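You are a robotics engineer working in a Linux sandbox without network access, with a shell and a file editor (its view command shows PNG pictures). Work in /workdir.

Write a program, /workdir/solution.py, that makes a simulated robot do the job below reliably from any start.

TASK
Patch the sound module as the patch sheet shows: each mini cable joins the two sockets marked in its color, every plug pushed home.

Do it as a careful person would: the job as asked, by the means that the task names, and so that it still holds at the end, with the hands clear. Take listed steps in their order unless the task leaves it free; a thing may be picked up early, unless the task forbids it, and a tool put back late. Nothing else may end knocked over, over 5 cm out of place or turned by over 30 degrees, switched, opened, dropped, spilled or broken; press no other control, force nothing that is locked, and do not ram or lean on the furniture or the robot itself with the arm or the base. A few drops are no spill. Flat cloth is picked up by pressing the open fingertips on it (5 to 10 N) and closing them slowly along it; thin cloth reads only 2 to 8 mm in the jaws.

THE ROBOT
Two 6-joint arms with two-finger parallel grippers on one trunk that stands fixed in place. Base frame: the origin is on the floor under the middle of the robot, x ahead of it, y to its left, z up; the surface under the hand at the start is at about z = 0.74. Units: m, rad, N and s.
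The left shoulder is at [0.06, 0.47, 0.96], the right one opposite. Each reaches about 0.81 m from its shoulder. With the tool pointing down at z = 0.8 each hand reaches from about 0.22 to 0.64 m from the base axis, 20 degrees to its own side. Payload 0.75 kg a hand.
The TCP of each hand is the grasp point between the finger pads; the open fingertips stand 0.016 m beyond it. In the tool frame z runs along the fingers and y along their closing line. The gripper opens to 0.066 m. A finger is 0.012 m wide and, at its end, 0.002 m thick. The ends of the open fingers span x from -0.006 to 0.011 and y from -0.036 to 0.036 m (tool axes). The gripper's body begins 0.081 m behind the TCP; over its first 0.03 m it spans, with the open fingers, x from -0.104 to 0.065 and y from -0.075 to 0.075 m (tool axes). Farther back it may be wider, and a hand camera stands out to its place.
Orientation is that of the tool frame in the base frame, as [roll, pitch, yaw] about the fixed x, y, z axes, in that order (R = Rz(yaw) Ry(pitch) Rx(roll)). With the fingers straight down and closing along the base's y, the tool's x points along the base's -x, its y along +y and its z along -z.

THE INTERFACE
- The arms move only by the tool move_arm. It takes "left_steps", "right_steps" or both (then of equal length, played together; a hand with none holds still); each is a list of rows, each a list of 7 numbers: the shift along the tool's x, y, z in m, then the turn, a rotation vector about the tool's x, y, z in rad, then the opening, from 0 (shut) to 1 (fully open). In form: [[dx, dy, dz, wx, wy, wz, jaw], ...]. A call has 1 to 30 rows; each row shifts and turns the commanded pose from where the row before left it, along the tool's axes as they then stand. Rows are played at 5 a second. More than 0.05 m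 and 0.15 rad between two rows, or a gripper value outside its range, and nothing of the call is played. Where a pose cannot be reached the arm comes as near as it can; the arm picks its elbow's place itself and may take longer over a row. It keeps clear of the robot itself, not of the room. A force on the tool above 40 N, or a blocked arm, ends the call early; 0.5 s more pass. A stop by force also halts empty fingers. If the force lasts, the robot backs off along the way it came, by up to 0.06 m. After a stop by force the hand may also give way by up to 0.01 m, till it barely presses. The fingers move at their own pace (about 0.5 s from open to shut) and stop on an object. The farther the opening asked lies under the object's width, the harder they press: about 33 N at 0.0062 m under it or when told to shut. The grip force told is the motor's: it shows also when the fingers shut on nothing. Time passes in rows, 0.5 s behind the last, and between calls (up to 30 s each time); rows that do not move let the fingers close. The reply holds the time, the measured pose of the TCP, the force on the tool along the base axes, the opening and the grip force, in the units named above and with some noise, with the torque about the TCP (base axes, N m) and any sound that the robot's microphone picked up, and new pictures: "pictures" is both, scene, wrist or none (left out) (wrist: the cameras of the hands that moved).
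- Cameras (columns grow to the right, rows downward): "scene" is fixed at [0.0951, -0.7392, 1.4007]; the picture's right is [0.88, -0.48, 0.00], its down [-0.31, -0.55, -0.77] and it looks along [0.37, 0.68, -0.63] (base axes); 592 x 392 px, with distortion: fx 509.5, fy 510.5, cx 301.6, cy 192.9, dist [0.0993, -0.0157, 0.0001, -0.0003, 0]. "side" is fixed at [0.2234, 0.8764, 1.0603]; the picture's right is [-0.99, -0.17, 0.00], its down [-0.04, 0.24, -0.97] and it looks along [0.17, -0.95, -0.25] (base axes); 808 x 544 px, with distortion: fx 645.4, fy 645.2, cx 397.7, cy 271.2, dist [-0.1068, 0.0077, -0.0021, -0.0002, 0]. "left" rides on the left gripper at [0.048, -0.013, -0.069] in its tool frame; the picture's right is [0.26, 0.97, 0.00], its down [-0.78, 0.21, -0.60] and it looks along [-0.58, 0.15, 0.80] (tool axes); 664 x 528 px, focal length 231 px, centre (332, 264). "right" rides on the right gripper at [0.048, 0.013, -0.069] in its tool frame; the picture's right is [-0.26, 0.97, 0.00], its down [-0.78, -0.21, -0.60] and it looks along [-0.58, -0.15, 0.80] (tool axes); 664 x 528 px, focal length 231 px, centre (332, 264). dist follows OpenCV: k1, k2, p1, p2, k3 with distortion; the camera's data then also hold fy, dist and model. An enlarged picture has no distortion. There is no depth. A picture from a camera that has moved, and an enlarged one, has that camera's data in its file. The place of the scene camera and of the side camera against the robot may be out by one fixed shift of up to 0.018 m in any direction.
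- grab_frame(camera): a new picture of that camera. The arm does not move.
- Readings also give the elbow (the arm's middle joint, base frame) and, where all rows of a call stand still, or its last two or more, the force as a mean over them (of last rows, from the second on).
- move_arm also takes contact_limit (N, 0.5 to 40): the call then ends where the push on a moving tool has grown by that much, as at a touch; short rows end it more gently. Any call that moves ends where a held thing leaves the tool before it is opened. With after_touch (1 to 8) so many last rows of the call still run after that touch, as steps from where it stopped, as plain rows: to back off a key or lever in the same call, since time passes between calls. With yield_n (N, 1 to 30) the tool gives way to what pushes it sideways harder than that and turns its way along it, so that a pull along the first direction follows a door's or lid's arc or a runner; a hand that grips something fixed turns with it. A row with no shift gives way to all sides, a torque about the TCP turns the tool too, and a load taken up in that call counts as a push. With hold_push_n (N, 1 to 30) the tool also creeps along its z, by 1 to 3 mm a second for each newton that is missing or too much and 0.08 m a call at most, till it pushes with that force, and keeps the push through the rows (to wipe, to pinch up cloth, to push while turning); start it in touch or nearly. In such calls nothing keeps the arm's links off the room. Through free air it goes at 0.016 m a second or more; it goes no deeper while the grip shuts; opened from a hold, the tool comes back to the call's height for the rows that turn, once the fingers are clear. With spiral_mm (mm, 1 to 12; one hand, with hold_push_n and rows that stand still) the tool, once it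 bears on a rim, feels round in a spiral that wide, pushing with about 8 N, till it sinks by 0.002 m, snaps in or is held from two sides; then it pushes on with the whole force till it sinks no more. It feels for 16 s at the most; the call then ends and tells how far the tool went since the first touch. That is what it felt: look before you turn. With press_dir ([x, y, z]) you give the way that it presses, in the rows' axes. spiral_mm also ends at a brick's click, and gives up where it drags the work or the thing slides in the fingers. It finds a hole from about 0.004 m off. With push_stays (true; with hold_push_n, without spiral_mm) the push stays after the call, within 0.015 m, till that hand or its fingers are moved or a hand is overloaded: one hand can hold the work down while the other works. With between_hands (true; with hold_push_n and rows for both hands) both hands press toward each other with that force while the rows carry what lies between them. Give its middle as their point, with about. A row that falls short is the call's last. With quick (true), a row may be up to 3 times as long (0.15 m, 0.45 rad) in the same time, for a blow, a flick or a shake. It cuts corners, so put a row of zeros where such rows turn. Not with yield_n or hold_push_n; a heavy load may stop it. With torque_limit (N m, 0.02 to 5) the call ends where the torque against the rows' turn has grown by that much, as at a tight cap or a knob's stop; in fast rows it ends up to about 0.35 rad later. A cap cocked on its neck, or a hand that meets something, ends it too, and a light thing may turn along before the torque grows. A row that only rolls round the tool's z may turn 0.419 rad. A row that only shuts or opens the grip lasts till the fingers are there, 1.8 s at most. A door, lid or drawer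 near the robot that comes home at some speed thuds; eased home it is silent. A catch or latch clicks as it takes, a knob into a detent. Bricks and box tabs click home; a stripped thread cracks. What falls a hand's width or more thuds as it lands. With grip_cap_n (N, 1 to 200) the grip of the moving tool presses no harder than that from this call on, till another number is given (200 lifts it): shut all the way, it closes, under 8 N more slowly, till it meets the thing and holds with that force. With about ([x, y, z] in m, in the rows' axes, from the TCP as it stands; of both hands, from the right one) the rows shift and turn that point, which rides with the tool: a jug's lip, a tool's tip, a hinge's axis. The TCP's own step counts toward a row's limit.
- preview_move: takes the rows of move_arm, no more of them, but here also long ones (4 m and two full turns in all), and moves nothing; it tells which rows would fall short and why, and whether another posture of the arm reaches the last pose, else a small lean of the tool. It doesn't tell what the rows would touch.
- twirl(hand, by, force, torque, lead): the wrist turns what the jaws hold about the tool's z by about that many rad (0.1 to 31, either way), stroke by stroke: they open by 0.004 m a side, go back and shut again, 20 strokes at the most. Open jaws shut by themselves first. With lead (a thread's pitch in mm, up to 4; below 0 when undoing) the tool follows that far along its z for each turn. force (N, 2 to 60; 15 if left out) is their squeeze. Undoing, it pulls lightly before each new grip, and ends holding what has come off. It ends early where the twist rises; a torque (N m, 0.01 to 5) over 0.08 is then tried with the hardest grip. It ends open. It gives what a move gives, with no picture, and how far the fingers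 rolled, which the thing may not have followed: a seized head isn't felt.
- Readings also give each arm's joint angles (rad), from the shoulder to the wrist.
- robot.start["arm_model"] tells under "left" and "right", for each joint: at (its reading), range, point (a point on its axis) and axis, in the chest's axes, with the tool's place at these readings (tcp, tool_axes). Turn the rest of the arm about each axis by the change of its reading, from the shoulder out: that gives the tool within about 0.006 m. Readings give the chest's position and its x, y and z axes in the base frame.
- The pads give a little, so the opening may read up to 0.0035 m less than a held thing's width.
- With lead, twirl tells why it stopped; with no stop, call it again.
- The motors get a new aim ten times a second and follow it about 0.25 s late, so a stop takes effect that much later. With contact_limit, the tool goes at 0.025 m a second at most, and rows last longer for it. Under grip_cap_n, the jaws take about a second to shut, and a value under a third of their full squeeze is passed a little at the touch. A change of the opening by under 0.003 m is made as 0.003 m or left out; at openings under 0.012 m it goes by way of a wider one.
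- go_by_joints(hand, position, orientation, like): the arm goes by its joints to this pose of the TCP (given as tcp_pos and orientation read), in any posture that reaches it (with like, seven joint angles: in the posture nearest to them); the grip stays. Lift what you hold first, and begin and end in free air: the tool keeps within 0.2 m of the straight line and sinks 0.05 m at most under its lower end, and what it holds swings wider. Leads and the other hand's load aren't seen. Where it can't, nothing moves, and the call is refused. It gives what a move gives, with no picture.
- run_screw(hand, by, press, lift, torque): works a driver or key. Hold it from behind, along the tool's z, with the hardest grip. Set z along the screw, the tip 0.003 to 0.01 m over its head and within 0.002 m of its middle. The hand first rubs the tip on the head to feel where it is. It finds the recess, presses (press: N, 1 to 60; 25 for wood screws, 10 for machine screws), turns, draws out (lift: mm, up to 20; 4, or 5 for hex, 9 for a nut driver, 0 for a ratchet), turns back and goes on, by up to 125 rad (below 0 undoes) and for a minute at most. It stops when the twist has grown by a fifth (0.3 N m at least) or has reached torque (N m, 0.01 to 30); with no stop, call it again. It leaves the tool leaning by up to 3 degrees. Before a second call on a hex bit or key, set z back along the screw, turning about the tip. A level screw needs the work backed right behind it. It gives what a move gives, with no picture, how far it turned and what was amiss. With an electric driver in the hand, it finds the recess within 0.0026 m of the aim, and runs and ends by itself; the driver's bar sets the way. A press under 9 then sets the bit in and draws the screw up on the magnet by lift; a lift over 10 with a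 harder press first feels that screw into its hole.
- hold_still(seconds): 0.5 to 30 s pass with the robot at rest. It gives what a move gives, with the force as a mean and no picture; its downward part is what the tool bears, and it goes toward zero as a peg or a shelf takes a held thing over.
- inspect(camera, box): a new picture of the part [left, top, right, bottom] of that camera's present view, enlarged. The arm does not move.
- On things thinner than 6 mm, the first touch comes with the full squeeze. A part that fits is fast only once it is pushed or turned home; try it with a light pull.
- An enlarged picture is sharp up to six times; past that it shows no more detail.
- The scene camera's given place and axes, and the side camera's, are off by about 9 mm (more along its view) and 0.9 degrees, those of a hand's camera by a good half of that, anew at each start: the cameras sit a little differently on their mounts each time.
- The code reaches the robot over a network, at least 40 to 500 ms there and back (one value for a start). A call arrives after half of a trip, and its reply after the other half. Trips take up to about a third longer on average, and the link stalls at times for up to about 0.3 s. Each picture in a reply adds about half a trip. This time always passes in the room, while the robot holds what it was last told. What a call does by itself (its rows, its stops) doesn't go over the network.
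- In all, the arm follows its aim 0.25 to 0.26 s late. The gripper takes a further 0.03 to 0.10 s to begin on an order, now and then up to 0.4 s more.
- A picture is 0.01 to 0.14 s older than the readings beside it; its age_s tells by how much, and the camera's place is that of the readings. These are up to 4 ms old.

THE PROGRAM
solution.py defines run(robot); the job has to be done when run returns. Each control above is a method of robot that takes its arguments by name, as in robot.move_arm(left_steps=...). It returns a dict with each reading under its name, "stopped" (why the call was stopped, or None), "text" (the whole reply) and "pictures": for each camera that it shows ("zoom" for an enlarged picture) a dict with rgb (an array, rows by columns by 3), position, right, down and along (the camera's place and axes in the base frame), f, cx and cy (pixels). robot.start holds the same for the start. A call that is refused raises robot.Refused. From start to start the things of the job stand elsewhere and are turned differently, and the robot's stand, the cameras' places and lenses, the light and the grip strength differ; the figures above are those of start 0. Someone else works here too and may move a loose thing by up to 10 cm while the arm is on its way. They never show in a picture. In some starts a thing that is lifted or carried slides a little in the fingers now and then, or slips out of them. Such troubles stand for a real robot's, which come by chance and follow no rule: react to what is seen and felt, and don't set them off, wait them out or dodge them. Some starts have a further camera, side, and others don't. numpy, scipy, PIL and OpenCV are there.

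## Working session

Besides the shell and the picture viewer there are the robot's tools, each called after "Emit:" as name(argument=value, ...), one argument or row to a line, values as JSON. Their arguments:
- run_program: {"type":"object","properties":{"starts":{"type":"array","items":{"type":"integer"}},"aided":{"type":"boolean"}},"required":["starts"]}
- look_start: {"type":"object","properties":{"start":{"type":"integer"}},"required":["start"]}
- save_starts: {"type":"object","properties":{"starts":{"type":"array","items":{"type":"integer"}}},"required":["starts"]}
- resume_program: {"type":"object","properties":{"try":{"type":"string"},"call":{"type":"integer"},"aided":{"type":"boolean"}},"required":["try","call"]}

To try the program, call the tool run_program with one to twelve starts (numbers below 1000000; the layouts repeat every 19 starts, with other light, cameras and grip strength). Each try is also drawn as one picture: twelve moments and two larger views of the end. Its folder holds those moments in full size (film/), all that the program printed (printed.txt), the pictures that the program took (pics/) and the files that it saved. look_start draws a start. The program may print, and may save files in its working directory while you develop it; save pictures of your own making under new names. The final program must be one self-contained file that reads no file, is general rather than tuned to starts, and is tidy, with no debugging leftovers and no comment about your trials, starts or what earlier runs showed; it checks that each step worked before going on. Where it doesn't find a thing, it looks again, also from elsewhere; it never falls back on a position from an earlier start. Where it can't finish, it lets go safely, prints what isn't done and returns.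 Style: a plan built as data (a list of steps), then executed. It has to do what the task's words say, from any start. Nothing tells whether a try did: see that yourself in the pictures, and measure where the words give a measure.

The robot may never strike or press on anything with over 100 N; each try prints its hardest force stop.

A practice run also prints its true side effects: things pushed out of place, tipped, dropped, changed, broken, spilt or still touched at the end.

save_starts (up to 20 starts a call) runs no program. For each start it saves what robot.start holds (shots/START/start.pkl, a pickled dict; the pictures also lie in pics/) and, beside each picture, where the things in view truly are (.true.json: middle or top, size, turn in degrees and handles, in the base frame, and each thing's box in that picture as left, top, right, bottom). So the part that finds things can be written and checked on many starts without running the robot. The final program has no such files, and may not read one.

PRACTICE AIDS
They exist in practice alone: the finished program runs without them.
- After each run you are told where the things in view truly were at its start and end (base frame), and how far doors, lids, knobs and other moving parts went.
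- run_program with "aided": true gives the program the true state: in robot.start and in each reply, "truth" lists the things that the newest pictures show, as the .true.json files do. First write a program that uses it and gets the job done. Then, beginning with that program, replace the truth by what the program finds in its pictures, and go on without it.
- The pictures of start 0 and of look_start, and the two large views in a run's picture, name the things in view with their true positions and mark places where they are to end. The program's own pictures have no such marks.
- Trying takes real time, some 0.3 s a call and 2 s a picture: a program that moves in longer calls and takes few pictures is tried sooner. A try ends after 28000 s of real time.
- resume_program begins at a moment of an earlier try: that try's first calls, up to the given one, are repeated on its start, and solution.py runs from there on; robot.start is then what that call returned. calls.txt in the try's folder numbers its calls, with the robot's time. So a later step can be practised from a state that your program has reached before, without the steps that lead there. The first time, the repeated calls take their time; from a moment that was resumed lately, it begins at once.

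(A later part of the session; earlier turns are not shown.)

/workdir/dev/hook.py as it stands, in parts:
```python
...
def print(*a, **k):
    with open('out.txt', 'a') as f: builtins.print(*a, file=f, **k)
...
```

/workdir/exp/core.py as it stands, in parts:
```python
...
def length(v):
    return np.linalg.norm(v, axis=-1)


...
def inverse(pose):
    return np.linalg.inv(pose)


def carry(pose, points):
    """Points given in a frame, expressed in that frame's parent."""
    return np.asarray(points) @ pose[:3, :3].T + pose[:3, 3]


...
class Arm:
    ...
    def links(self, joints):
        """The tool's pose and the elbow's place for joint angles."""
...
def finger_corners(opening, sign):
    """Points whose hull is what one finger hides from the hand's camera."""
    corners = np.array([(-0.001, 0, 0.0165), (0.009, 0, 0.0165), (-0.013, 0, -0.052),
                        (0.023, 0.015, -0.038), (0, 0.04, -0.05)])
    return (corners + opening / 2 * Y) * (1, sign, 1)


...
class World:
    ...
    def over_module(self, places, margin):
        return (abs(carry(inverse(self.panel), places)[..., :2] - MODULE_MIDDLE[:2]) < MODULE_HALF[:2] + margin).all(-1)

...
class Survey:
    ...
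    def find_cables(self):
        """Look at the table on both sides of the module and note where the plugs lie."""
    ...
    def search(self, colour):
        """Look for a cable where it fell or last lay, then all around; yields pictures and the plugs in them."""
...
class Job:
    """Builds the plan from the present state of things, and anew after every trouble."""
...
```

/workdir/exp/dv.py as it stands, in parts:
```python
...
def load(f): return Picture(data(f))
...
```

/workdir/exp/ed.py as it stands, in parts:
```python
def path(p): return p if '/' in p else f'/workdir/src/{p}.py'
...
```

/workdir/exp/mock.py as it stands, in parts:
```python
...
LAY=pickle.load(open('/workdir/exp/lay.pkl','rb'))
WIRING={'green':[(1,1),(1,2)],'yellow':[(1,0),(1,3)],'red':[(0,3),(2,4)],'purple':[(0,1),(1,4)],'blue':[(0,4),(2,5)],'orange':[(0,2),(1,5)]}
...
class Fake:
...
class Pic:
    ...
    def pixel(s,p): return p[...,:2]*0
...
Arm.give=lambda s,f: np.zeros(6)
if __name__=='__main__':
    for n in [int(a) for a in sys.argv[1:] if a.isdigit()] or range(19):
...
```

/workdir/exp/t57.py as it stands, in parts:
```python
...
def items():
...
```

View /workdir/v/b.png

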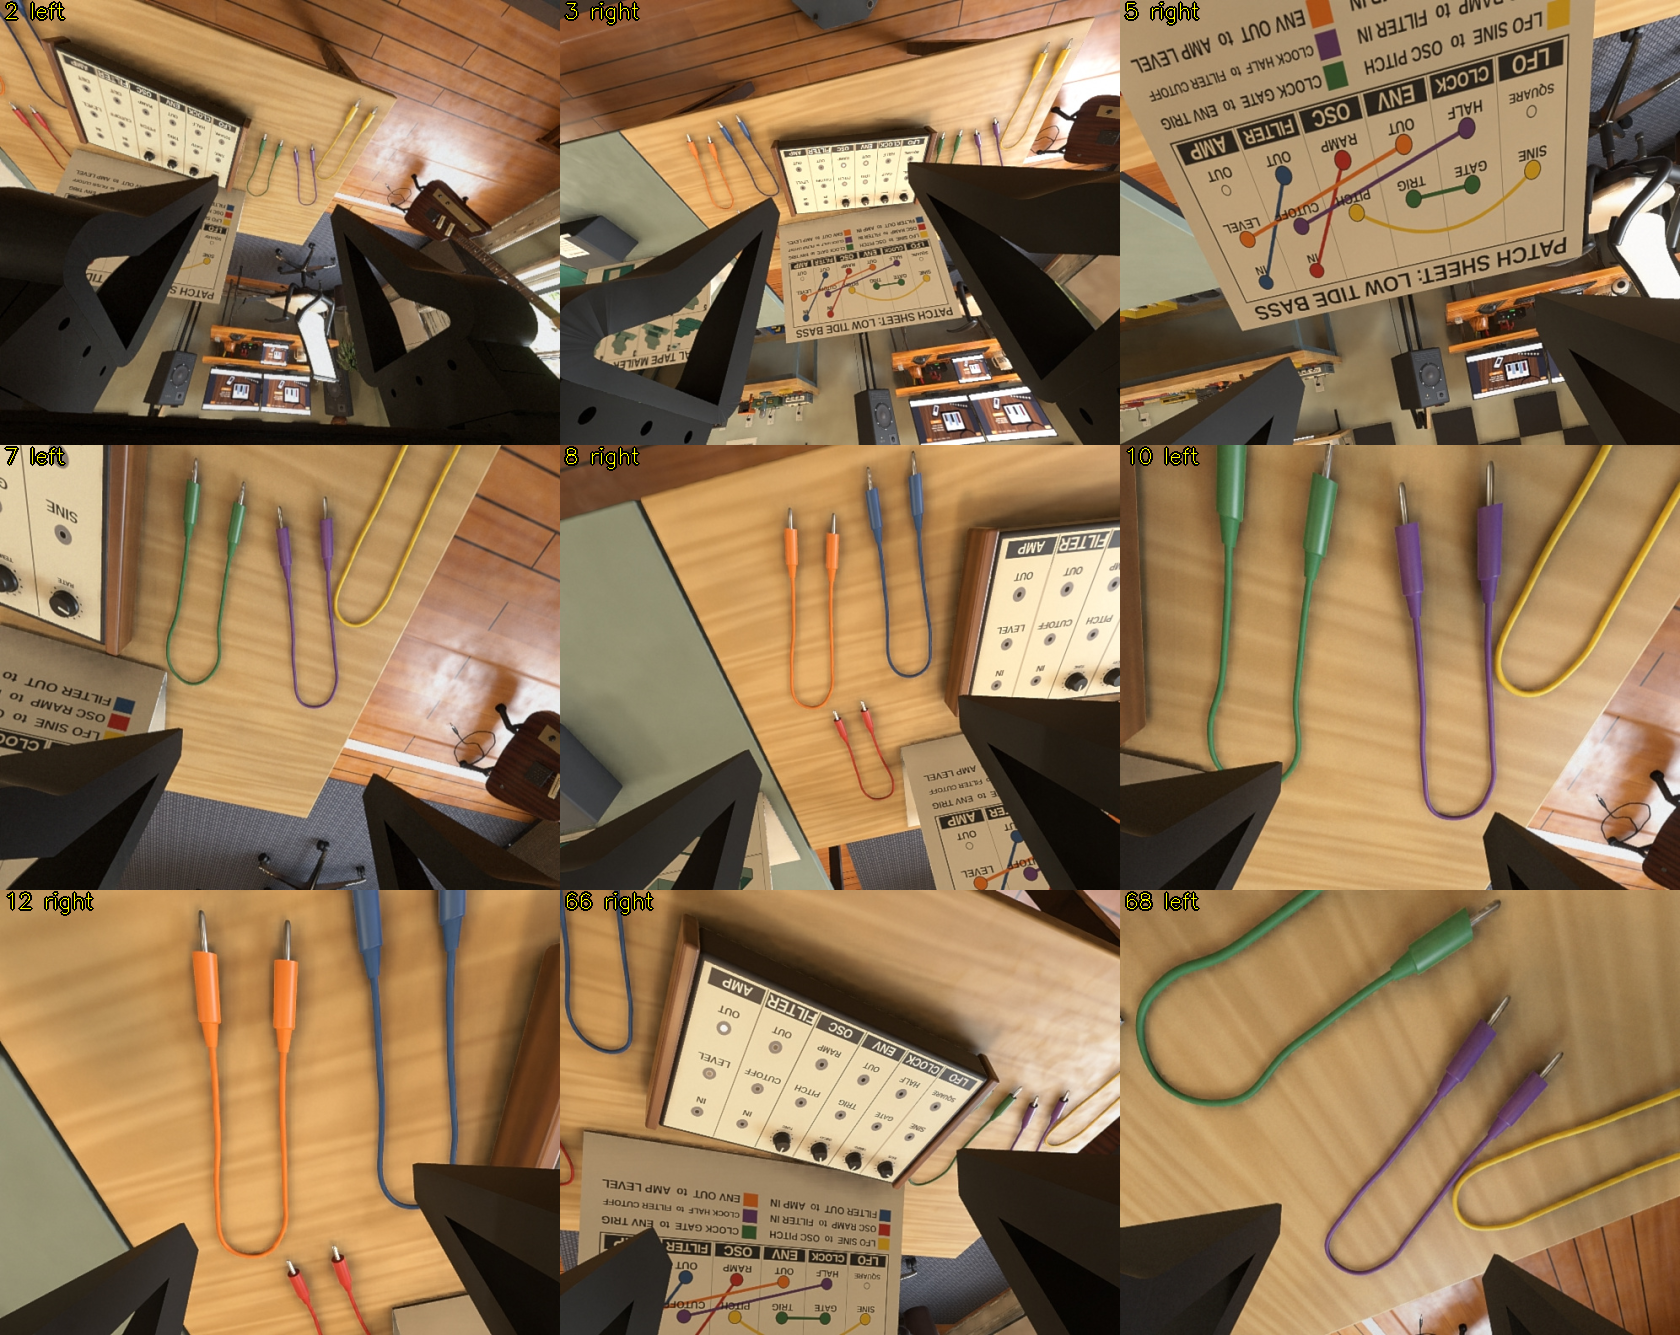

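```bash
cd /workdir/exp; python3 v.py 038_start3014 5 380 13-34 38-44 69-74; cat dv.py; cat ../src/e_plug.py ../src/c_picture.py
```

```text
[14, 16, 18, 20, 22, 24, 26, 28, 30, 32, 34, 39, 41, 43, 70, 72, 74]
import sys; sys.path.insert(0,'/workdir/exp')
from core import *; import json,glob,pickle,time
np.set_printoptions(precision=4, suppress=True, linewidth=170)
def data(f):
    d=json.load(open(f[:-4]+'.json')); d['rgb']=cv2.imread(f)[:,:,::-1].copy(); return d
def load(f): return Picture(data(f))
def pics(run): return [f for f in sorted(glob.glob(f'/workdir/runs/{run}/pics/*.png')) if '/000_' not in f]
def dots(im,U,col=(0,255,0),r=1):
    for u in np.reshape(U,(-1,2)):
        if abs(u).max()<3000: cv2.circle(im,tuple(np.round(u*8).astype(int)),int(8*r),col,-1,cv2.LINE_AA,3)
def mont(ims,n,w,name='a'):
    ims=[cv2.resize(a,(w,int(w*a.shape[0]/a.shape[1])),interpolation=cv2.INTER_AREA if w<a.shape[1] else cv2.INTER_CUBIC) for a in ims]
    h=max(a.shape[0] for a in ims); ims=[np.pad(a,((0,h-a.shape[0]),(0,0),(0,0))) for a in ims]
    while len(ims)%n: ims.append(ims[0]*0)
    cv2.imwrite(f'/workdir/v/{name}.png',np.vstack([np.hstack(ims[i:i+n]) for i in range(0,len(ims),n)]))
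def text(im,t,y=18,s=0.7): cv2.putText(im,str(t),(4,y),0,s,(0,0,0),4); cv2.putText(im,str(t),(4,y),0,s,(0,255,255),1)
def log(run):
    out=[]; f=open(f'/workdir/runs/{run}/log.pkl','rb')
    while True:
        try: out.append(pickle.load(f))
        except EOFError: return {e['n']:e for e in out}
def drawplug(im,p,plug,col=(0,255,0),r=1.5):
    dots(im,p.pixel(plug_outline(plug)[0]),col,r); dots(im,p.pixel(plug[:3,3]),(255,255,0),2)
class O: pass
def shots(run):
    """(n, entry, file) for each picture call of a run"""
    L=log(run); own=[e for n,e in sorted(L.items()) if e['name'] in('inspect','grab_frame')]; F=pics(run)
    return [(e['n'],e,f) for e,f in zip(own[::-1],F[::-1])][::-1]
def seen(e,f):
    a=O(); vars(a).update([a for a in e['arms'] if a['name']==e['kw']['camera']][0]); p=load(f); p.pose=a.pose@a.mount
    if a.grip: g=O(); vars(g).update(a.grip); a.grip=g
    for sign in [-a.side] if a.grip else [-1,1]: p.hide(carry(inverse(a.mount),finger_corners(a.opening,sign)))
    return a,p
def ang(g): return np.degrees(np.arctan2(g[:2,2],g[2,2])).round(1)
def shots(run):
    L=log(run); own=[e for n,e in sorted(L.items()) if e['name'] in('inspect','grab_frame')]; F=[f for f in pics(run)]
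    return [(e['n'],e,f) for e,f in zip(own[::-1],F[::-1])][::-1]
def jshots(run):
    """n -> raw picture dict (rgb still JPEG)"""
    out={}; f=open(f'/workdir/runs/{run}/shots.pkl','rb')
    while True:
        try: e=pickle.load(f); out[e['n']]=e
        except EOFError: return out
def bgr(e): return cv2.imdecode(np.frombuffer(e['rgb'],np.uint8),1)
def jseen(L,S,n):
    e=L[n]; a=O(); vars(a).update([a for a in e['arms'] if a['name']==e['kw']['camera']][0]); p=Picture(dict(S[n],rgb=bgr(S[n])[:,:,::-1].copy())); p.pose=a.pose@a.mount
    if a.grip: g=O(); vars(g).update(a.grip); a.grip=g
    if e['name']=='inspect':
        for sign in [-a.side] if a.grip else [-1,1]: p.hide(carry(inverse(a.mount),finger_corners(a.opening,sign)))
    return a,p

# --------------------------------------------------------------------- plugs
# A plug's frame has its origin at the pin's tip and its z along the pin, away from the cable.

PIN, BARREL_END, PLUG_END = 0.014, 0.040, 0.050
PIN_RADIUS, BARREL_RADIUS = 0.00175, 0.0055
PLUG_MIDDLE = 0.027


def plug_frame(point, axis, back=0.0):
    """The frame of a plug whose axis passes through point, so far back from its tip."""
    return frame(aligning(Z, axis), point + back * axis)


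def on_axis(plug, back):
    return plug[:3, 3] - np.multiply.outer(back, plug[:3, 2])


def near_rim(plug, eye):
    """The point of the barrel's front rim that is nearest to the eye."""
    middle = on_axis(plug, PIN)
    return middle + BARREL_RADIUS * np.cross(plug[:3, 2], unit(np.cross(eye - middle, plug[:3, 2])))


def plug_radius(back):
    return np.interp(back, (0, 0.0025, PIN, PIN + 1e-6, BARREL_END, BARREL_END + 1e-6, PLUG_END, PLUG_END + 1e-6),
                     (0.001, PIN_RADIUS, PIN_RADIUS, BARREL_RADIUS, BARREL_RADIUS, 0.0045, 0.0028, PIN_RADIUS))


# Points of a plug's outline: how far back they lie, their angle round the axis from its near side, which way is
# outward (aside, ahead), and whether the plug's colour ends there.
BACKS, ROUND, ASIDE, AHEAD, COLOURED = np.transpose(
    [(back, sign * angle * DEG, sign * aside, ahead, coloured) for backs, angles, aside, ahead, coloured in (
        ([PIN + 2e-6], [25, 45, 62], 0, 1, 1),  # the front rim, against what is behind it
        ([PIN + 2e-6], [25, 45, 62], 0, 1, 0),  # its near arc, where the front face shows
        ([*np.linspace(0.0155, 0.0385, 9), 0.042, 0.045, 0.048], [90], 1, 0, 1),  # barrel and cone
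        ([BARREL_END], [20, 45, 70], 0, -1, 0),  # the rear rim
        ([0.0035, 0.0065, 0.0095], [90], 1, 0, 0),  # the pin
        ([0.0012], [90], 1, 0.3, 0), ([0], [15, 45], 0, 1, 0))  # its tip
     for back in backs for angle in angles for sign in (-1, 1)])
RADII = plug_radius(BACKS)
WITHIN = np.r_[6:12, 6:len(BACKS)]  # the points within which the colour is looked for: the front face may be dark


def outline_pixels(picture, tips, axes):
    """The outline of a plug, or of each of a stack, and steps of a millimetre outward from it."""
    tips, axes = tips[..., None, :], axes[..., None, :]
    side = unit(np.cross(axes, tips))
    near, middles = np.cross(axes, side), tips - BACKS[:, None] * axes
    far_arc = (AHEAD == 1) & ((COLOURED > 0) | (BACKS == 0)) & ((middles * axes).sum(-1) < 0)
    nearness = np.where(ASIDE, (RADII / abs((tips * near).sum(-1))).clip(0, 1), np.cos(ROUND) * np.where(far_arc, -1, 1))
    points = middles + RADII[:, None] * (np.sin(ROUND)[:, None] * side + nearness[..., None] * near)
    seen = picture.pixel(points)
    outward = unit(picture.pixel(points + 0.001 * (ASIDE[:, None] * side + AHEAD[:, None] * axes)) - seen)
    return seen, outward * 0.001 * picture.focus / length(middles)[..., None]


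def contrast(picture, pixels, steps):
    """How unlike the picture is a step before and a step behind each pixel."""
    before, behind = sample(picture.smooth, pixels - steps), sample(picture.smooth, pixels + steps)
    return np.sqrt(2 * abs(before - behind).sum(-1) / (before + behind).sum(-1)).clip(0, 0.8)


def plug_merits(picture, likeness, tips, axes):
    """How well each of a stack of plugs agrees with the picture's edges and colours; about 1 for a true one."""
    seen, outward = outline_pixels(picture, tips, axes)
    pixel = 1 / np.median(length(outward))
    edges = sum(contrast(picture, seen, step * outward) for step in (max(0.12, 0.6 * pixel), max(0.4, 1.2 * pixel)))
    gate = sample(likeness, seen - 2 * outward)[..., WITHIN] - sample(likeness, seen + 1.2 * outward)
    merits = np.where(COLOURED, 0.7 * gate + edges * (0.4 + 0.55 * gate.clip(0)), 0.65 * edges)
    return np.where(picture.shows(seen) & picture.clear(seen), merits, 0.4 + 0.45 * COLOURED).mean(-1)


def varied(plug, shifts, tilts):
    """Tips and axes of a plug whose middle is shifted and whose axis is tilted by these vectors."""
    axes = unit(plug[:3, 2] + tilts)
    return on_axis(plug, PLUG_MIDDLE) + shifts + PLUG_MIDDLE * axes, axes


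def search_plug(picture, likeness, plug, ranges):
    """The plug near a guess that agrees best with the picture, found by differential evolution, and its merit.

    ranges are three vectors by which the guess may be shifted and two by which it may be tilted.
    """
    def placed(tries):
        return varied(plug, tries[..., :3] @ ranges[:3], tries[..., 3:] @ ranges[3:])

    def merits(tries):
        return plug_merits(picture, likeness, *placed(tries)) - 0.03 * length(tries) ** 2

    chance, crowd = np.random.default_rng(0), 100
    tries = chance.uniform(-1, 1, (8 * crowd, 5))
    scores = merits(tries)
    tries, scores = tries[np.argsort(-scores)[:crowd]], np.sort(scores)[::-1][:crowd]
    for _ in range(36):
        a, b, leader = chance.integers([[crowd], [crowd], [crowd // 6]], size=(3, crowd))
        rivals = tries + chance.uniform(0.3, 0.9, (crowd, 1)) * (tries[np.argsort(-scores)[leader]] - tries + tries[a] - tries[b])
        rival_scores = merits(rivals)
        tries, scores = np.where((rival_scores > scores)[:, None], rivals, tries), np.maximum(rival_scores, scores)
    return plug_frame(*placed(tries[scores.argmax()])), scores.max()


def find_tip(picture, plug):
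    """The pixel of the middle of the pin's tip, from its chamfered outline; None unless that is plain to see."""
    axis, side = plug[:3, 2], unit(np.cross(plug[:3, 2], plug[:3, 3]))
    near = np.cross(axis, side)
    backs, signs = combinations(np.array([0.0004, 0.001, 0.0016, 0.0022, 0.003]), (-1, 1))
    points = np.vstack([on_axis(plug, backs) + np.outer(signs * plug_radius(backs), side),
                        plug[:3, 3] + np.outer((-0.0005, 0, 0.0005), side) + 0.0009 * np.sign(plug[:3, 3] @ axis) * near])
    steps = 0.0003 * np.vstack([np.outer(signs, side) + 0.3 * axis, [axis] * 3])
    onward, aside = np.linspace(-0.0016, 0.0016, 17), np.linspace(-0.0008, 0.0008, 9)
    points = points + np.outer(onward, axis)[:, None, None] + np.outer(aside, side)[:, None]
    scores = contrast(picture, picture.pixel(points), picture.pixel(points + steps) - picture.pixel(points)).clip(0, 0.6).mean(2)
    (onward,), (strength,) = peaks(scores.max(1)[None], onward)
    (aside,), _ = peaks(scores.max(0)[None], aside)
    seen = picture.pixel(plug[:3, 3] + onward * axis + aside * side)
    return seen if strength > 0.35 and abs(onward) < 0.0013 and picture.shows(seen, 3) else None


def refined(picture, plug, whole):
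    """A plug that is nearly right, pulled onto the edges nearest to its outline; whole means that its tip shows."""
    def placed(step):
        return varied(plug, 0.0015 * step[:3], 0.03 * plug[:3, :2] @ step[3:])

    step, offsets = np.zeros(5), np.linspace(-1, 1, 21)
    for _ in range(2):
        seen, outward = outline_pixels(picture, *placed(step))
        scale, outward = length(outward).mean(), unit(outward)
        span, noise = max(0.6 * scale, 2), 0.25 + 0.05 * scale
        lines = seen[:, None] + outward[:, None] * span * offsets[:, None]
        offset, strength = peaks(contrast(picture, lines, outward[:, None] * max(0.05 * scale, 0.7)) * (1 - 0.3 * offsets ** 2), offsets)
        found = seen + outward * (offset * span)[:, None]
        usable = picture.shows(seen, 3) & picture.clear(seen) & (strength > 0.15) & (BACKS > (0.002 if whole else 0.008))
        tip = find_tip(picture, plug_frame(*placed(step))) if whole and scale > 2 else None

        def misses(step):
            across = ((outline_pixels(picture, *placed(step))[0] - found) * outward).sum(1)
            return np.r_[across / noise, (0, 0) if tip is None else (picture.pixel(placed(step)[0]) - tip) / noise, step]

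        for width in (4, 2.5, 1.5):
            miss = misses(step)
            slopes = np.transpose([100 * (misses(step + nudge) - miss) for nudge in np.eye(5) / 100])
            pull = slopes.T * np.r_[usable * (0.12 + 0.18 * COLOURED) / (1 + (miss[:-7] / width) ** 2) ** 2, 0.6, 0.6, np.ones(5)]
            step = step - np.linalg.solve(pull @ slopes, pull @ miss)
    refined.last = tip  # DEV
    return plug_frame(*placed(step))


def softened(picture, likeness, plug):
    """A colour's likeness, blurred to suit a plug's distance. Deep shade may be of any colour."""
    shade = 0.5 * np.clip((45 - picture.level) / 20, 0, 1)
    return blur(np.maximum(likeness, shade), 0.0005 * picture.focus / length(plug[:3, 3]))


def fit_plug(picture, likeness, plug, ranges, whole=True):
    """A plug's frame in the camera and its merit, searched for around a guess."""
    plug, merit = search_plug(picture, softened(picture, likeness, plug), plug, ranges)
    fit_plug.rough = plug  # DEV
    return refined(picture, plug, whole), merit


def view_ranges(plug, depth, tilt):
    """Search ranges for a plug whose place in the picture is known better than its depth and its tilt."""
    sight = unit(on_axis(plug, PLUG_MIDDLE))
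    side = unit(np.cross(plug[:3, 2], sight))
    return np.array([0.003 * side, 0.007 * np.cross(side, sight), depth * sight, 0.25 * side, tilt * np.cross(side, plug[:3, 2])])


@functools.cache
def plug_template(angle, cell):
    """Weights that reward a plug's colour on its body and punish it around; centred on its middle."""
    half = int(0.034 / cell) + 1
    x, y = (np.indices((6 * half + 3,) * 2) - (3 * half + 1)) * cell / 3
    back = PLUG_MIDDLE - x * np.cos(angle) - y * np.sin(angle)
    aside = abs(y * np.cos(angle) - x * np.sin(angle))
    body = (back > PIN) & (back < 0.058) & (aside < plug_radius(back))
    around = (back > 0.005) & (back < 0.058) & (aside < 0.0095) & ((back < PIN - 0.001) | (aside > plug_radius(back) + 0.001))
    weights = (body / body.sum() - around / around.sum()).astype(np.float32)
    return 9 * cv2.resize(weights, (2 * half + 1,) * 2, interpolation=cv2.INTER_AREA)


def spot_plugs(picture, likeness, plane, spread, swing, scales):
    """Rough frames of plug-shaped patches in a plane, the likeliest first.

    They lie within spread of the plane's origin and point within swing of its x.
    """
    cell = 0.0014
    axis = np.arange(-spread - 0.035, spread + 0.035, cell)
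    x, y = np.meshgrid(axis, axis, indexing="ij")
    points = carry(plane, np.stack([x, y, 0 * x], -1))
    pixels = picture.pixel(points)
    soft = blur(likeness, max(0.3, 0.4 * cell * picture.focus / length(plane[:3, 3])))
    flat = sample(soft, pixels) * picture.shows(pixels) * (np.hypot(x, y) < spread + 0.035)
    rows, columns = np.nonzero(blur(flat, 2) > 0.55)
    if not len(rows):
        return []
    window = np.s_[max(0, rows.min() - 25):rows.max() + 25, max(0, columns.min() - 25):columns.max() + 25]
    flat, points = flat[window], points[window]
    angles = np.arange(-swing, swing + 0.01, 12 * DEG)
    kinds = list(itertools.product(angles, scales))
    scores = np.array([cv2.filter2D(flat, -1, plug_template(angle, cell / scale)) for angle, scale in kinds])
    best = scores.max(0)
    tops = np.argwhere((best == cv2.dilate(best, np.ones((13, 13)))) & (best > 0.33))
    plugs = []
    for i, j in tops[np.argsort(-best[tuple(tops.T)])[:4]]:
        angle, scale = kinds[scores[:, i, j].argmax()]
        plugs.append(plug_frame(points[i, j] / scale, plane[:3, :3] @ about(Z, angle)[:, 0], PLUG_MIDDLE))
    return plugs


# ------------------------------------------------------------------ pictures

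# Colours as (log red/green, log blue/green).
COLOURS = {"green": (-0.29, -0.42), "yellow": (0.28, -1.12), "red": (1.0, -0.26),
           "purple": (0.38, 0.35), "blue": (-0.15, 0.19), "orange": (0.7, -0.9)}
CREAM = (0.1, -0.21)  # the panel's face
BACKGROUND = [(0.04, -0.05), (0.12, -0.22), (0.26, -0.48), (0.38, -0.62), (0.47, -0.5), (0.3, -0.25), (0, -0.25)]


def sample(image, pixels):
    """The image's values at pixel positions of any array shape."""
    shape = pixels.shape[:-1]
    grid = np.clip(pixels, -1e4, 1e4).astype(np.float32).reshape(-1, shape[-1], 2)
    values = cv2.remap(image, grid[..., 0], grid[..., 1], cv2.INTER_LINEAR, borderMode=cv2.BORDER_REPLICATE)
    return values.reshape(shape + image.shape[2:])


def blur(image, sigma):
    return cv2.GaussianBlur(image.astype(np.float32), (0, 0), sigma)


def peaks(scores, offsets):
    """For each row of scores: the offset of its peak, between samples, and the peak's height."""
    k = np.clip(scores.argmax(1), 1, len(offsets) - 2)
    before, top, after = (scores[np.arange(len(k)), k + i] for i in (-1, 0, 1))
    part = np.clip(0.5 * (before - after) / np.minimum(before - 2 * top + after, -1e-9), -1, 1)
    return offsets[k] + part * (offsets[1] - offsets[0]), top


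def colour_tables():
    """For each colour, a table from chroma (50 cells a unit, 0 in the middle) to likeness, 0 to 1."""
    chroma = np.stack(np.meshgrid(*[np.arange(-100, 101) / 50] * 2), -1)[:, :, None]
    gaps = {name: length(chroma - np.outer((0.8, 1, 1.2), colour)).min(2) for name, colour in COLOURS.items()}
    background = length(chroma - BACKGROUND).min(2)
    rivals = {name: np.min([background] + [gaps[other] for other in gaps if other != name], 0) for name in gaps}
    return {name: np.clip(0.5 + 1.1 * (rivals[name] - gaps[name]) / (rivals[name] + gaps[name]), 0, 1).astype(np.float32)
            for name in gaps}


COLOUR_TABLES = colour_tables()


class Picture:
    """A hand camera's picture, with its pinhole model and its pose in the base frame."""

    def __init__(self, data):
        self.rgb, self.focus = data["rgb"], data["f"]
        self.centre = np.array([data["cx"], data["cy"]]) - 0.5
        self.size = np.array(self.rgb.shape[1::-1])
        axes = Rotation.from_matrix(np.transpose([data["right"], data["down"], data["along"]]))
        self.pose = frame(axes.as_matrix(), data["position"])
        self.smooth = blur(self.rgb, 0.8) + 12
        self.level = 0.5 * (self.smooth.min(2) + self.smooth.mean(2))
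        self.hidden = np.zeros(self.level.shape, np.uint8)
        self.tint = 0.0  # the colour cast, as a chroma

    def pixel(self, points):
        return points[..., :2] / np.maximum(points[..., 2:], 1e-4) * self.focus + self.centre

    def ray(self, pixels):
        slope = (pixels - self.centre) / self.focus
        return unit(np.concatenate([slope, np.ones_like(slope[..., :1])], -1))

    def slope(self, points, across):
        """How far points move across the picture, in given directions, per metre of their shift."""
        depth = points[:, 2:]
        return np.c_[across, -(across * points[:, :2]).sum(1, keepdims=True) / depth] * self.focus / depth

    def shows(self, pixels, border=1):
        return ((pixels >= border) & (pixels <= self.size - 1 - border)).all(-1)

    def hide(self, corners):
        """Mark what lies behind the hull of these points as hidden."""
        cv2.fillConvexPoly(self.hidden, cv2.convexHull(self.pixel(corners).round().astype(np.int32)), 1)

    def clear(self, pixels):
        return sample(self.hidden, pixels) == 0

    def chroma(self):
        return np.log(self.smooth[..., ::2] / self.smooth[..., 1:2]) - self.tint

    def likeness(self, colour):
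        """How much each pixel looks like this colour, from 0 to 1."""
        return sample(COLOUR_TABLES[colour], 100 + 50 * self.chroma())
```

View /workdir/v/a.png

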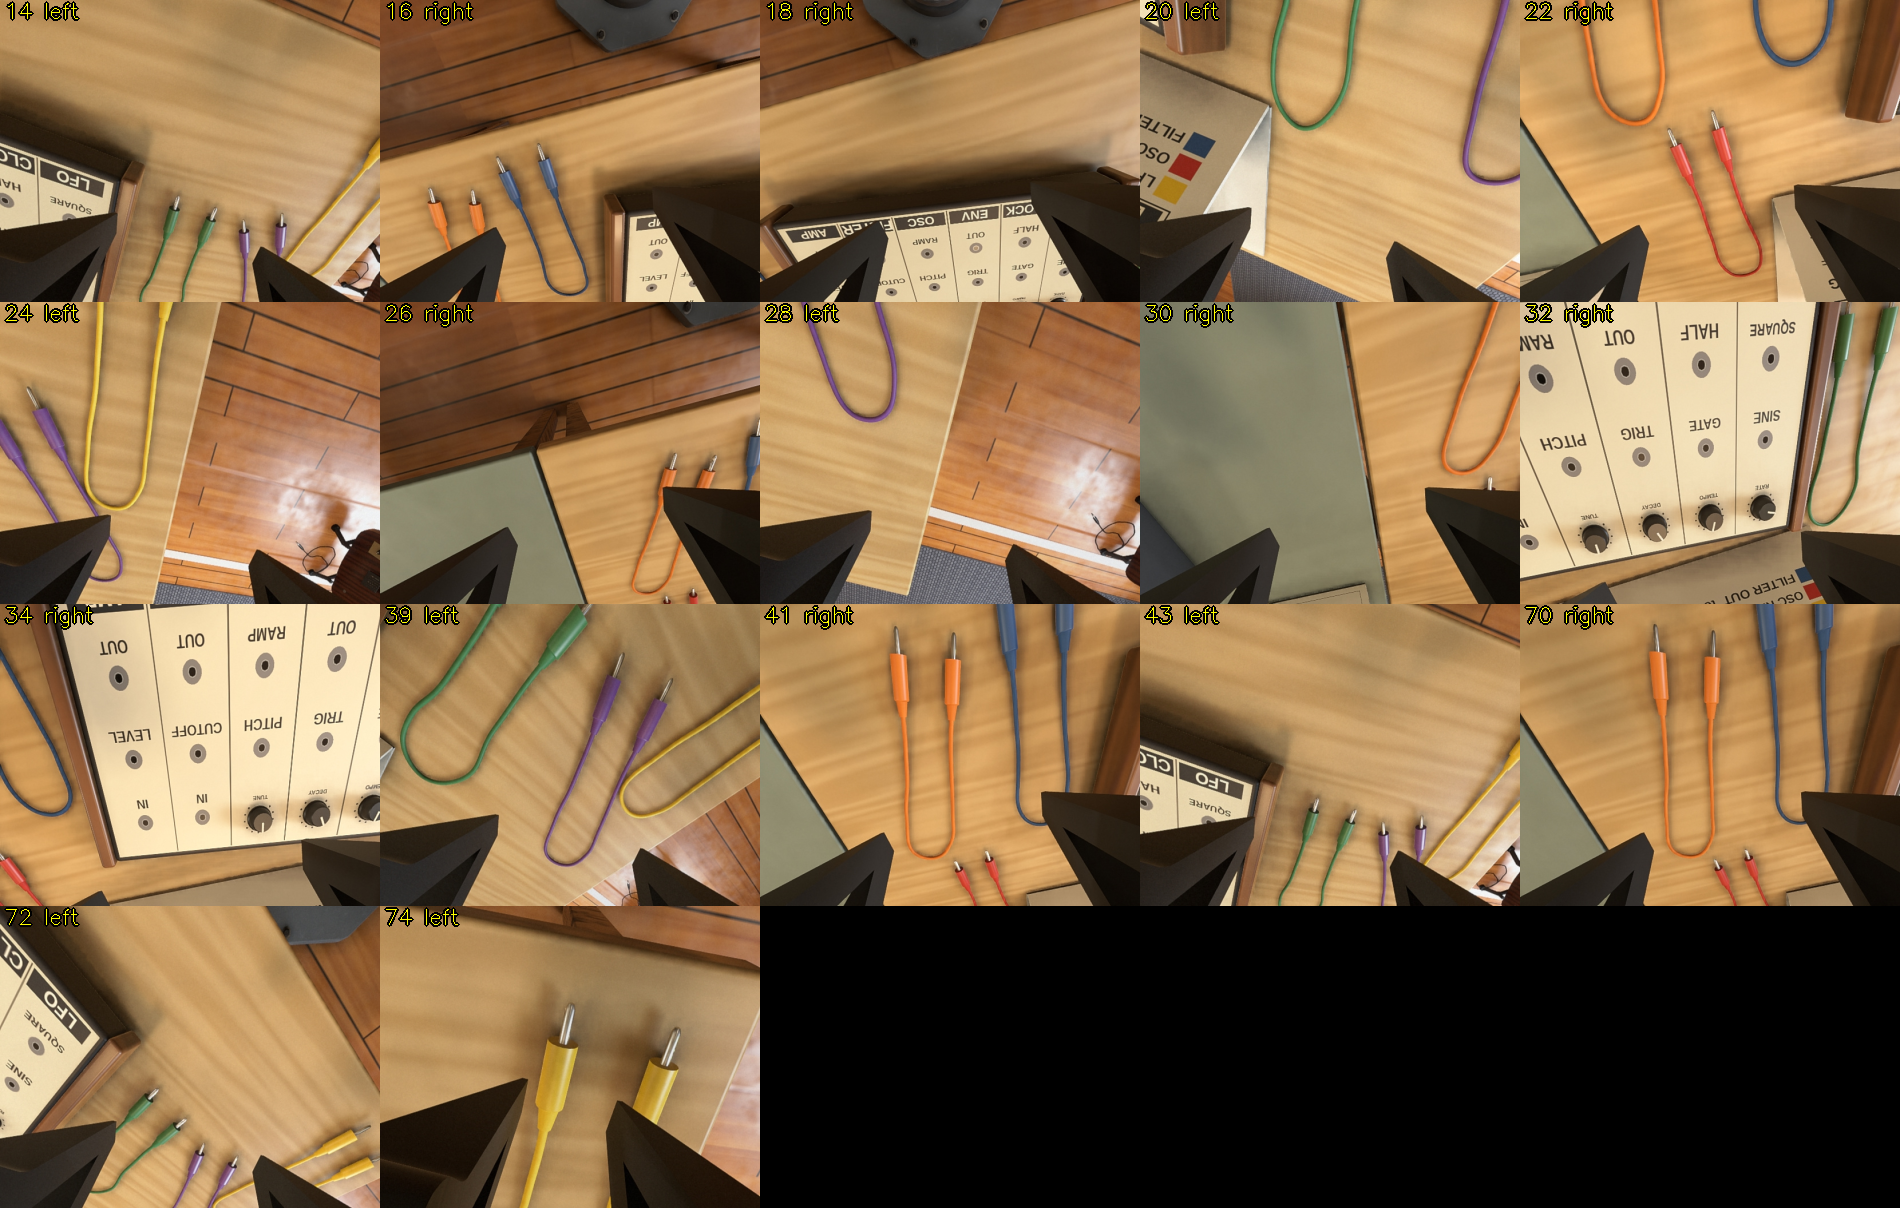

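```bash
cd /workdir/exp; grep -c "no .* plug was found" ../runs/03[3-7]_start*/out.txt | grep -v ':0'; cat > cov.py <<'E'
import sys; sys.path.insert(0,'/workdir/exp')
from mock import *
import cv2
def views(n):
    L=LAY[n]; robot=Fake(n); job=robot.job=Job(robot); job.world.panel=L['panel']; job.world.sheet=L['sheet']; job.world.wiring=WIRING
    out=[]
    def look(arm,target=None,size=0):
        pose=arm.pose@arm.mount; point,lens=carry(inverse(pose),target),arm.lens
        half=lens.size/2*min(1,size*lens.focus/max(point[2],.05)/lens.size[1]); middle=np.clip(lens.pixel(point),half,lens.size-half)
        hid=np.zeros(lens.size[::-1],np.uint8)
        for sign in (-1,1): cv2.fillConvexPoly(hid,cv2.convexHull(lens.pixel(carry(inverse(arm.mount),finger_corners(.066,sign))).round().astype(np.int32)),1)
        out.append(dict(pose=pose,lo=middle-half,hi=middle+half,hid=hid,lens=lens,zoom=lens.size[0]/2/half[0])); return None
    job.rig.look=look
    def route(goals,floor=0):
        for a,j in goals.items(): a.joints=j; a.pose=a.links(j)[0]
    job.rig.route=route
    def note(picture,colour,place,spread): out[-1].update(place=np.array(place),spread=spread); return []
    job.survey.note_plugs=note
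    job.survey.find_cables(); list(job.survey.search('yellow'))
    return L,out,job
def seen(v,P,least=1.0):
    ok=length(P[...,:2]-v['place'][:2])<v['spread']
    for d in ((.027,0,0),(-.027,0,0),(0,.027,0),(0,-.027,0)):
        c=carry(inverse(v['pose']),P+d); px=v['lens'].pixel(c)
        ok&=(px>v['lo']).all(-1)&(px<v['hi']).all(-1)
        q=px.clip(0,v['lens'].size-1).astype(int); ok&=v['hid'][q[...,1],q[...,0]]==0
    return ok&(length(c)<.42)
if __name__=='__main__':
    ims=[]
    for n in range(19):
        L,V,job=views(n); x,y=np.meshgrid(np.arange(.25,-.33,-.004),np.arange(.56,-.56,-.004),indexing='ij')
        P=carry(L['panel'],np.stack([x,y,0*x-.04],-1))
        a=np.any([seen(v,P) for v in V[:2]],0); b=np.sum([seen(v,P) for v in V[2:]],0)
        im=np.dstack([a*160,np.minimum(b,3)*80,np.minimum(b,3)*80]).astype(np.uint8); im[job.world.over_module(P,0)]//=2
        line=[]
        for c,ps in L['plugs'].items():
            Q=np.array([p for p,_ in ps]); k=(int(np.any([seen(v,Q) for v in V[:2]])),int(np.any([seen(v,Q) for v in V[2:]],1).sum()))
            line.append(f'{c[0]}{k[0]}{k[1]}')
            for q in carry(inverse(L['panel']),Q): cv2.circle(im,(int((.56-q[1])/.004),int((.25-q[0])/.004)),3,(0,0,255),-1)
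        cv2.putText(im,str(n),(3,14),0,.5,(255,255,255)); ims.append(np.pad(im,((2,2),(2,2),(0,0)),constant_values=255)); print(n,*line)
    ims.append(ims[0]*0); cv2.imwrite('/workdir/v/a.png',cv2.resize(np.vstack([np.hstack(ims[i:i+4]) for i in range(0,20,4)]),None,fx=1.5,fy=1.5))
E
time python3 cov.py
```

```text
../runs/033_start50/out.txt:5
../runs/034_start66/out.txt:6
../runs/034_start69/out.txt:1Traceback (most recent call last):
  File "/workdir/exp/cov.py", line 37, in <module>
    Q=np.array([p for p,_ in ps]); k=(int(np.any([seen(v,Q) for v in V[:2]])),int(np.any([seen(v,Q) for v in V[2:]],1).sum()))
                      ^^^
ValueError: too many values to unpack (expected 2)

real	0m1.427s
user	0m1.488s
sys	0m0.120s
```

View /workdir/v/a.png

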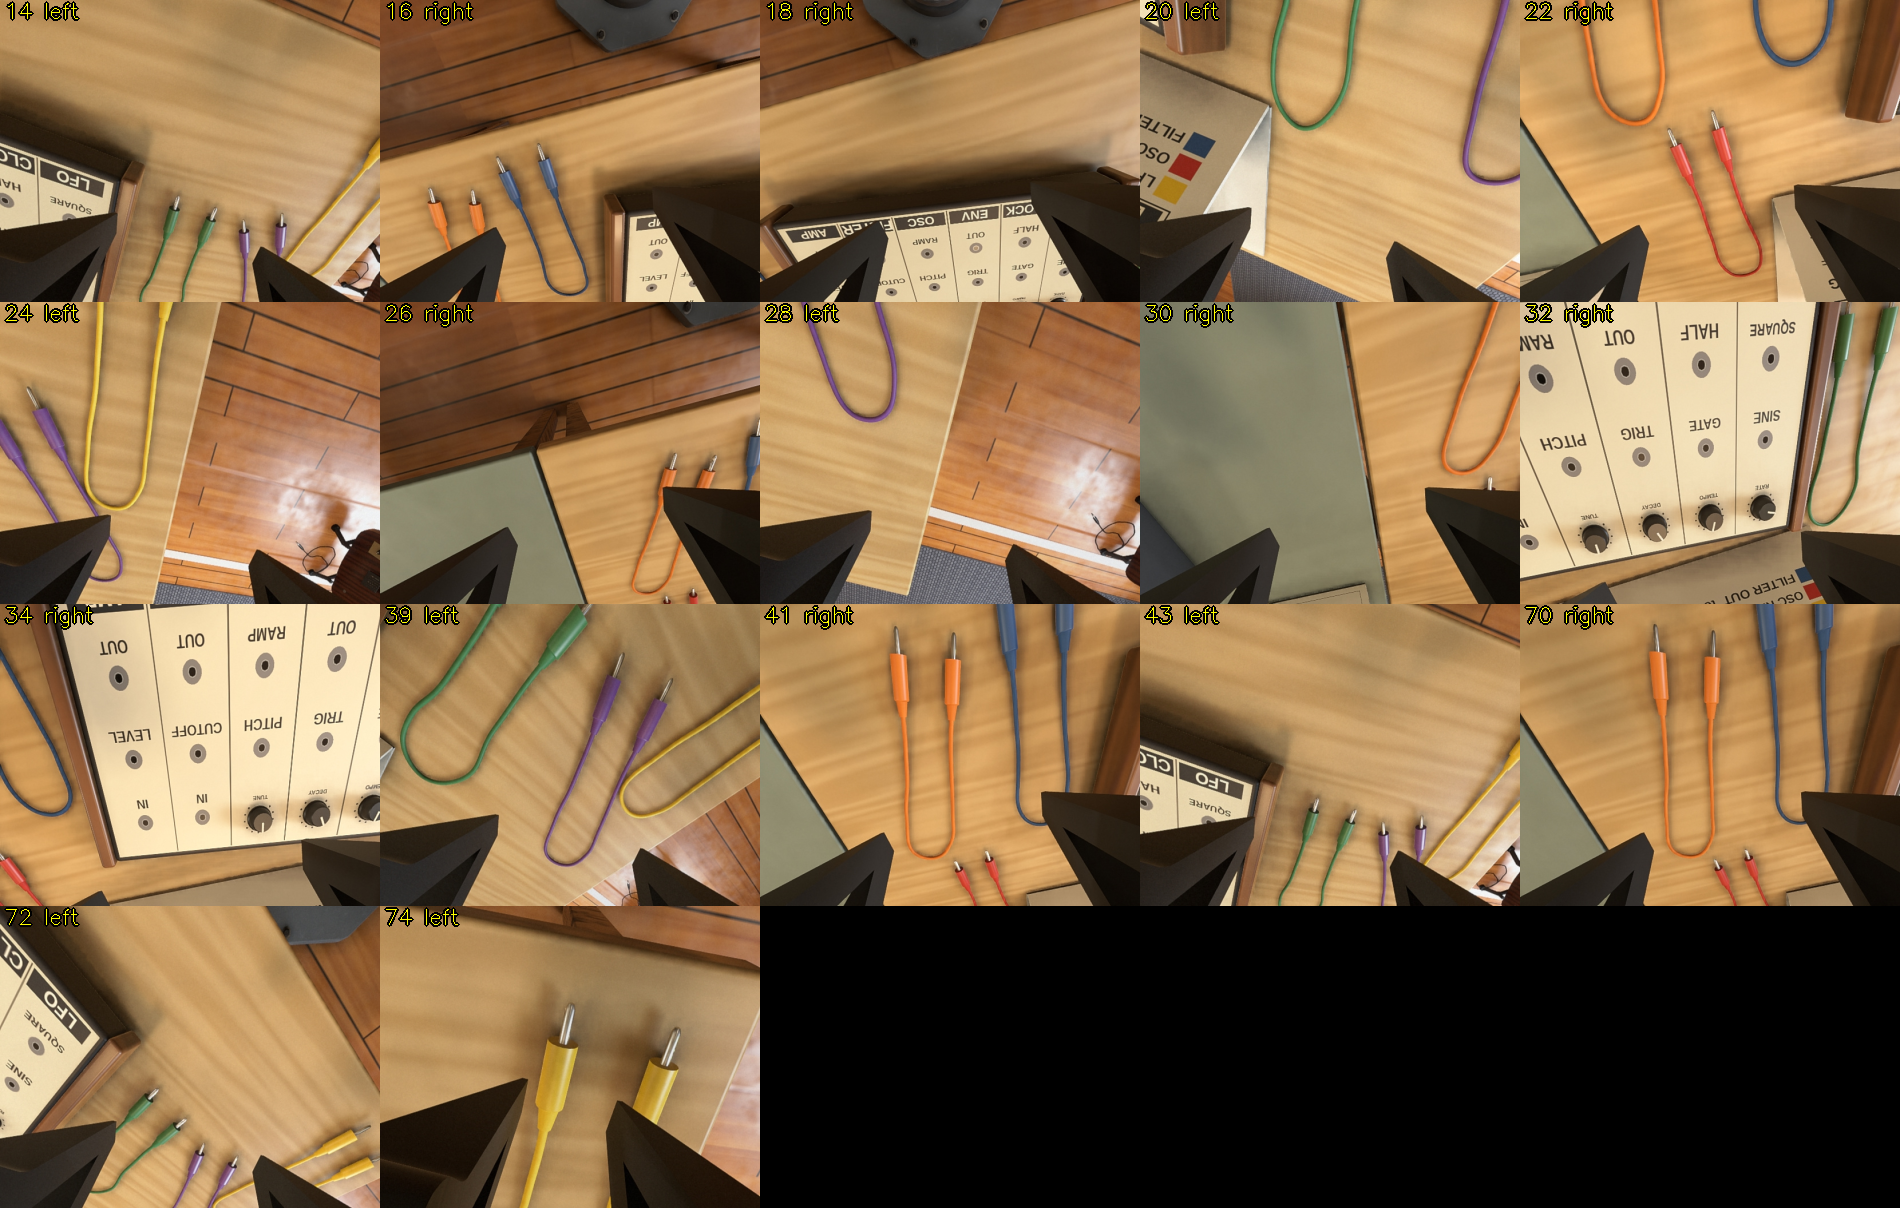

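```bash
cd /workdir/exp; grep -h "no .* plug was found" ../runs/033_start50/out.txt ../runs/034_start66/out.txt ../runs/034_start69/out.txt | uniq -c; sed -i 's/Q=np.array(\[p for p,_ in ps\])/Q=np.array(list(ps))/' cov.py; python3 - <<'E'
import pickle
L=pickle.load(open('/workdir/exp/lay.pkl','rb')); print(L[12]['plugs'])
E
time python3 cov.py
```

```text
      1 yellow: no yellow plug was found within reach
     10 blue: no blue plug was found within reach
      1 yellow: no yellow plug was found within reach
{'yellow': {(0.356, 0.298, 0.745): -93.0, (0.354, 0.26, 0.745): -93.0}, 'green': {(0.471, 0.143, 0.745): -94.0, (0.468, 0.105, 0.745): -94.0}, 'red': {(0.555, -0.373, 0.745): -83.0, (0.559, -0.411, 0.745): -83.0}, 'purple': {(0.458, 0.22, 0.745): -65.0, (0.474, 0.185, 0.745): -65.0}, 'blue': {(0.351, -0.295, 0.745): -87.0, (0.353, -0.333, 0.745): -87.0}}
0 y12 g12 r01 p11 b11
1 y12 g12 r11 p12 b11
2 y12 g11 r11 p01 b12
3 y01 g12 r12 p13 b01
4 y11 g13 r01 p12 b12
5 y12 g13 r01 p01 b13
6 y12 g11 r01 p12 b01
7 y13 g01 r11 p12 b02
8 y12 g12 r12 p11 b11
9 y12 g02 r12 p12 b13
10 y11 g02 r12 p11 b01
11 y11 g01 r13 p11 b01
12 y00 g12 r12 p13 b11
13 y14 g11 r12 p12 b12
14 y13 g13 r12 p11 b12
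15 y12 g13 r12 p13 b12
16 y13 g01 r12 p12 b12
17 y13 g11 r13 p12 b11
18 y11 g12 r13 p12 b13
real	0m13.161s
user	0m12.831s
sys	0m0.457s
```

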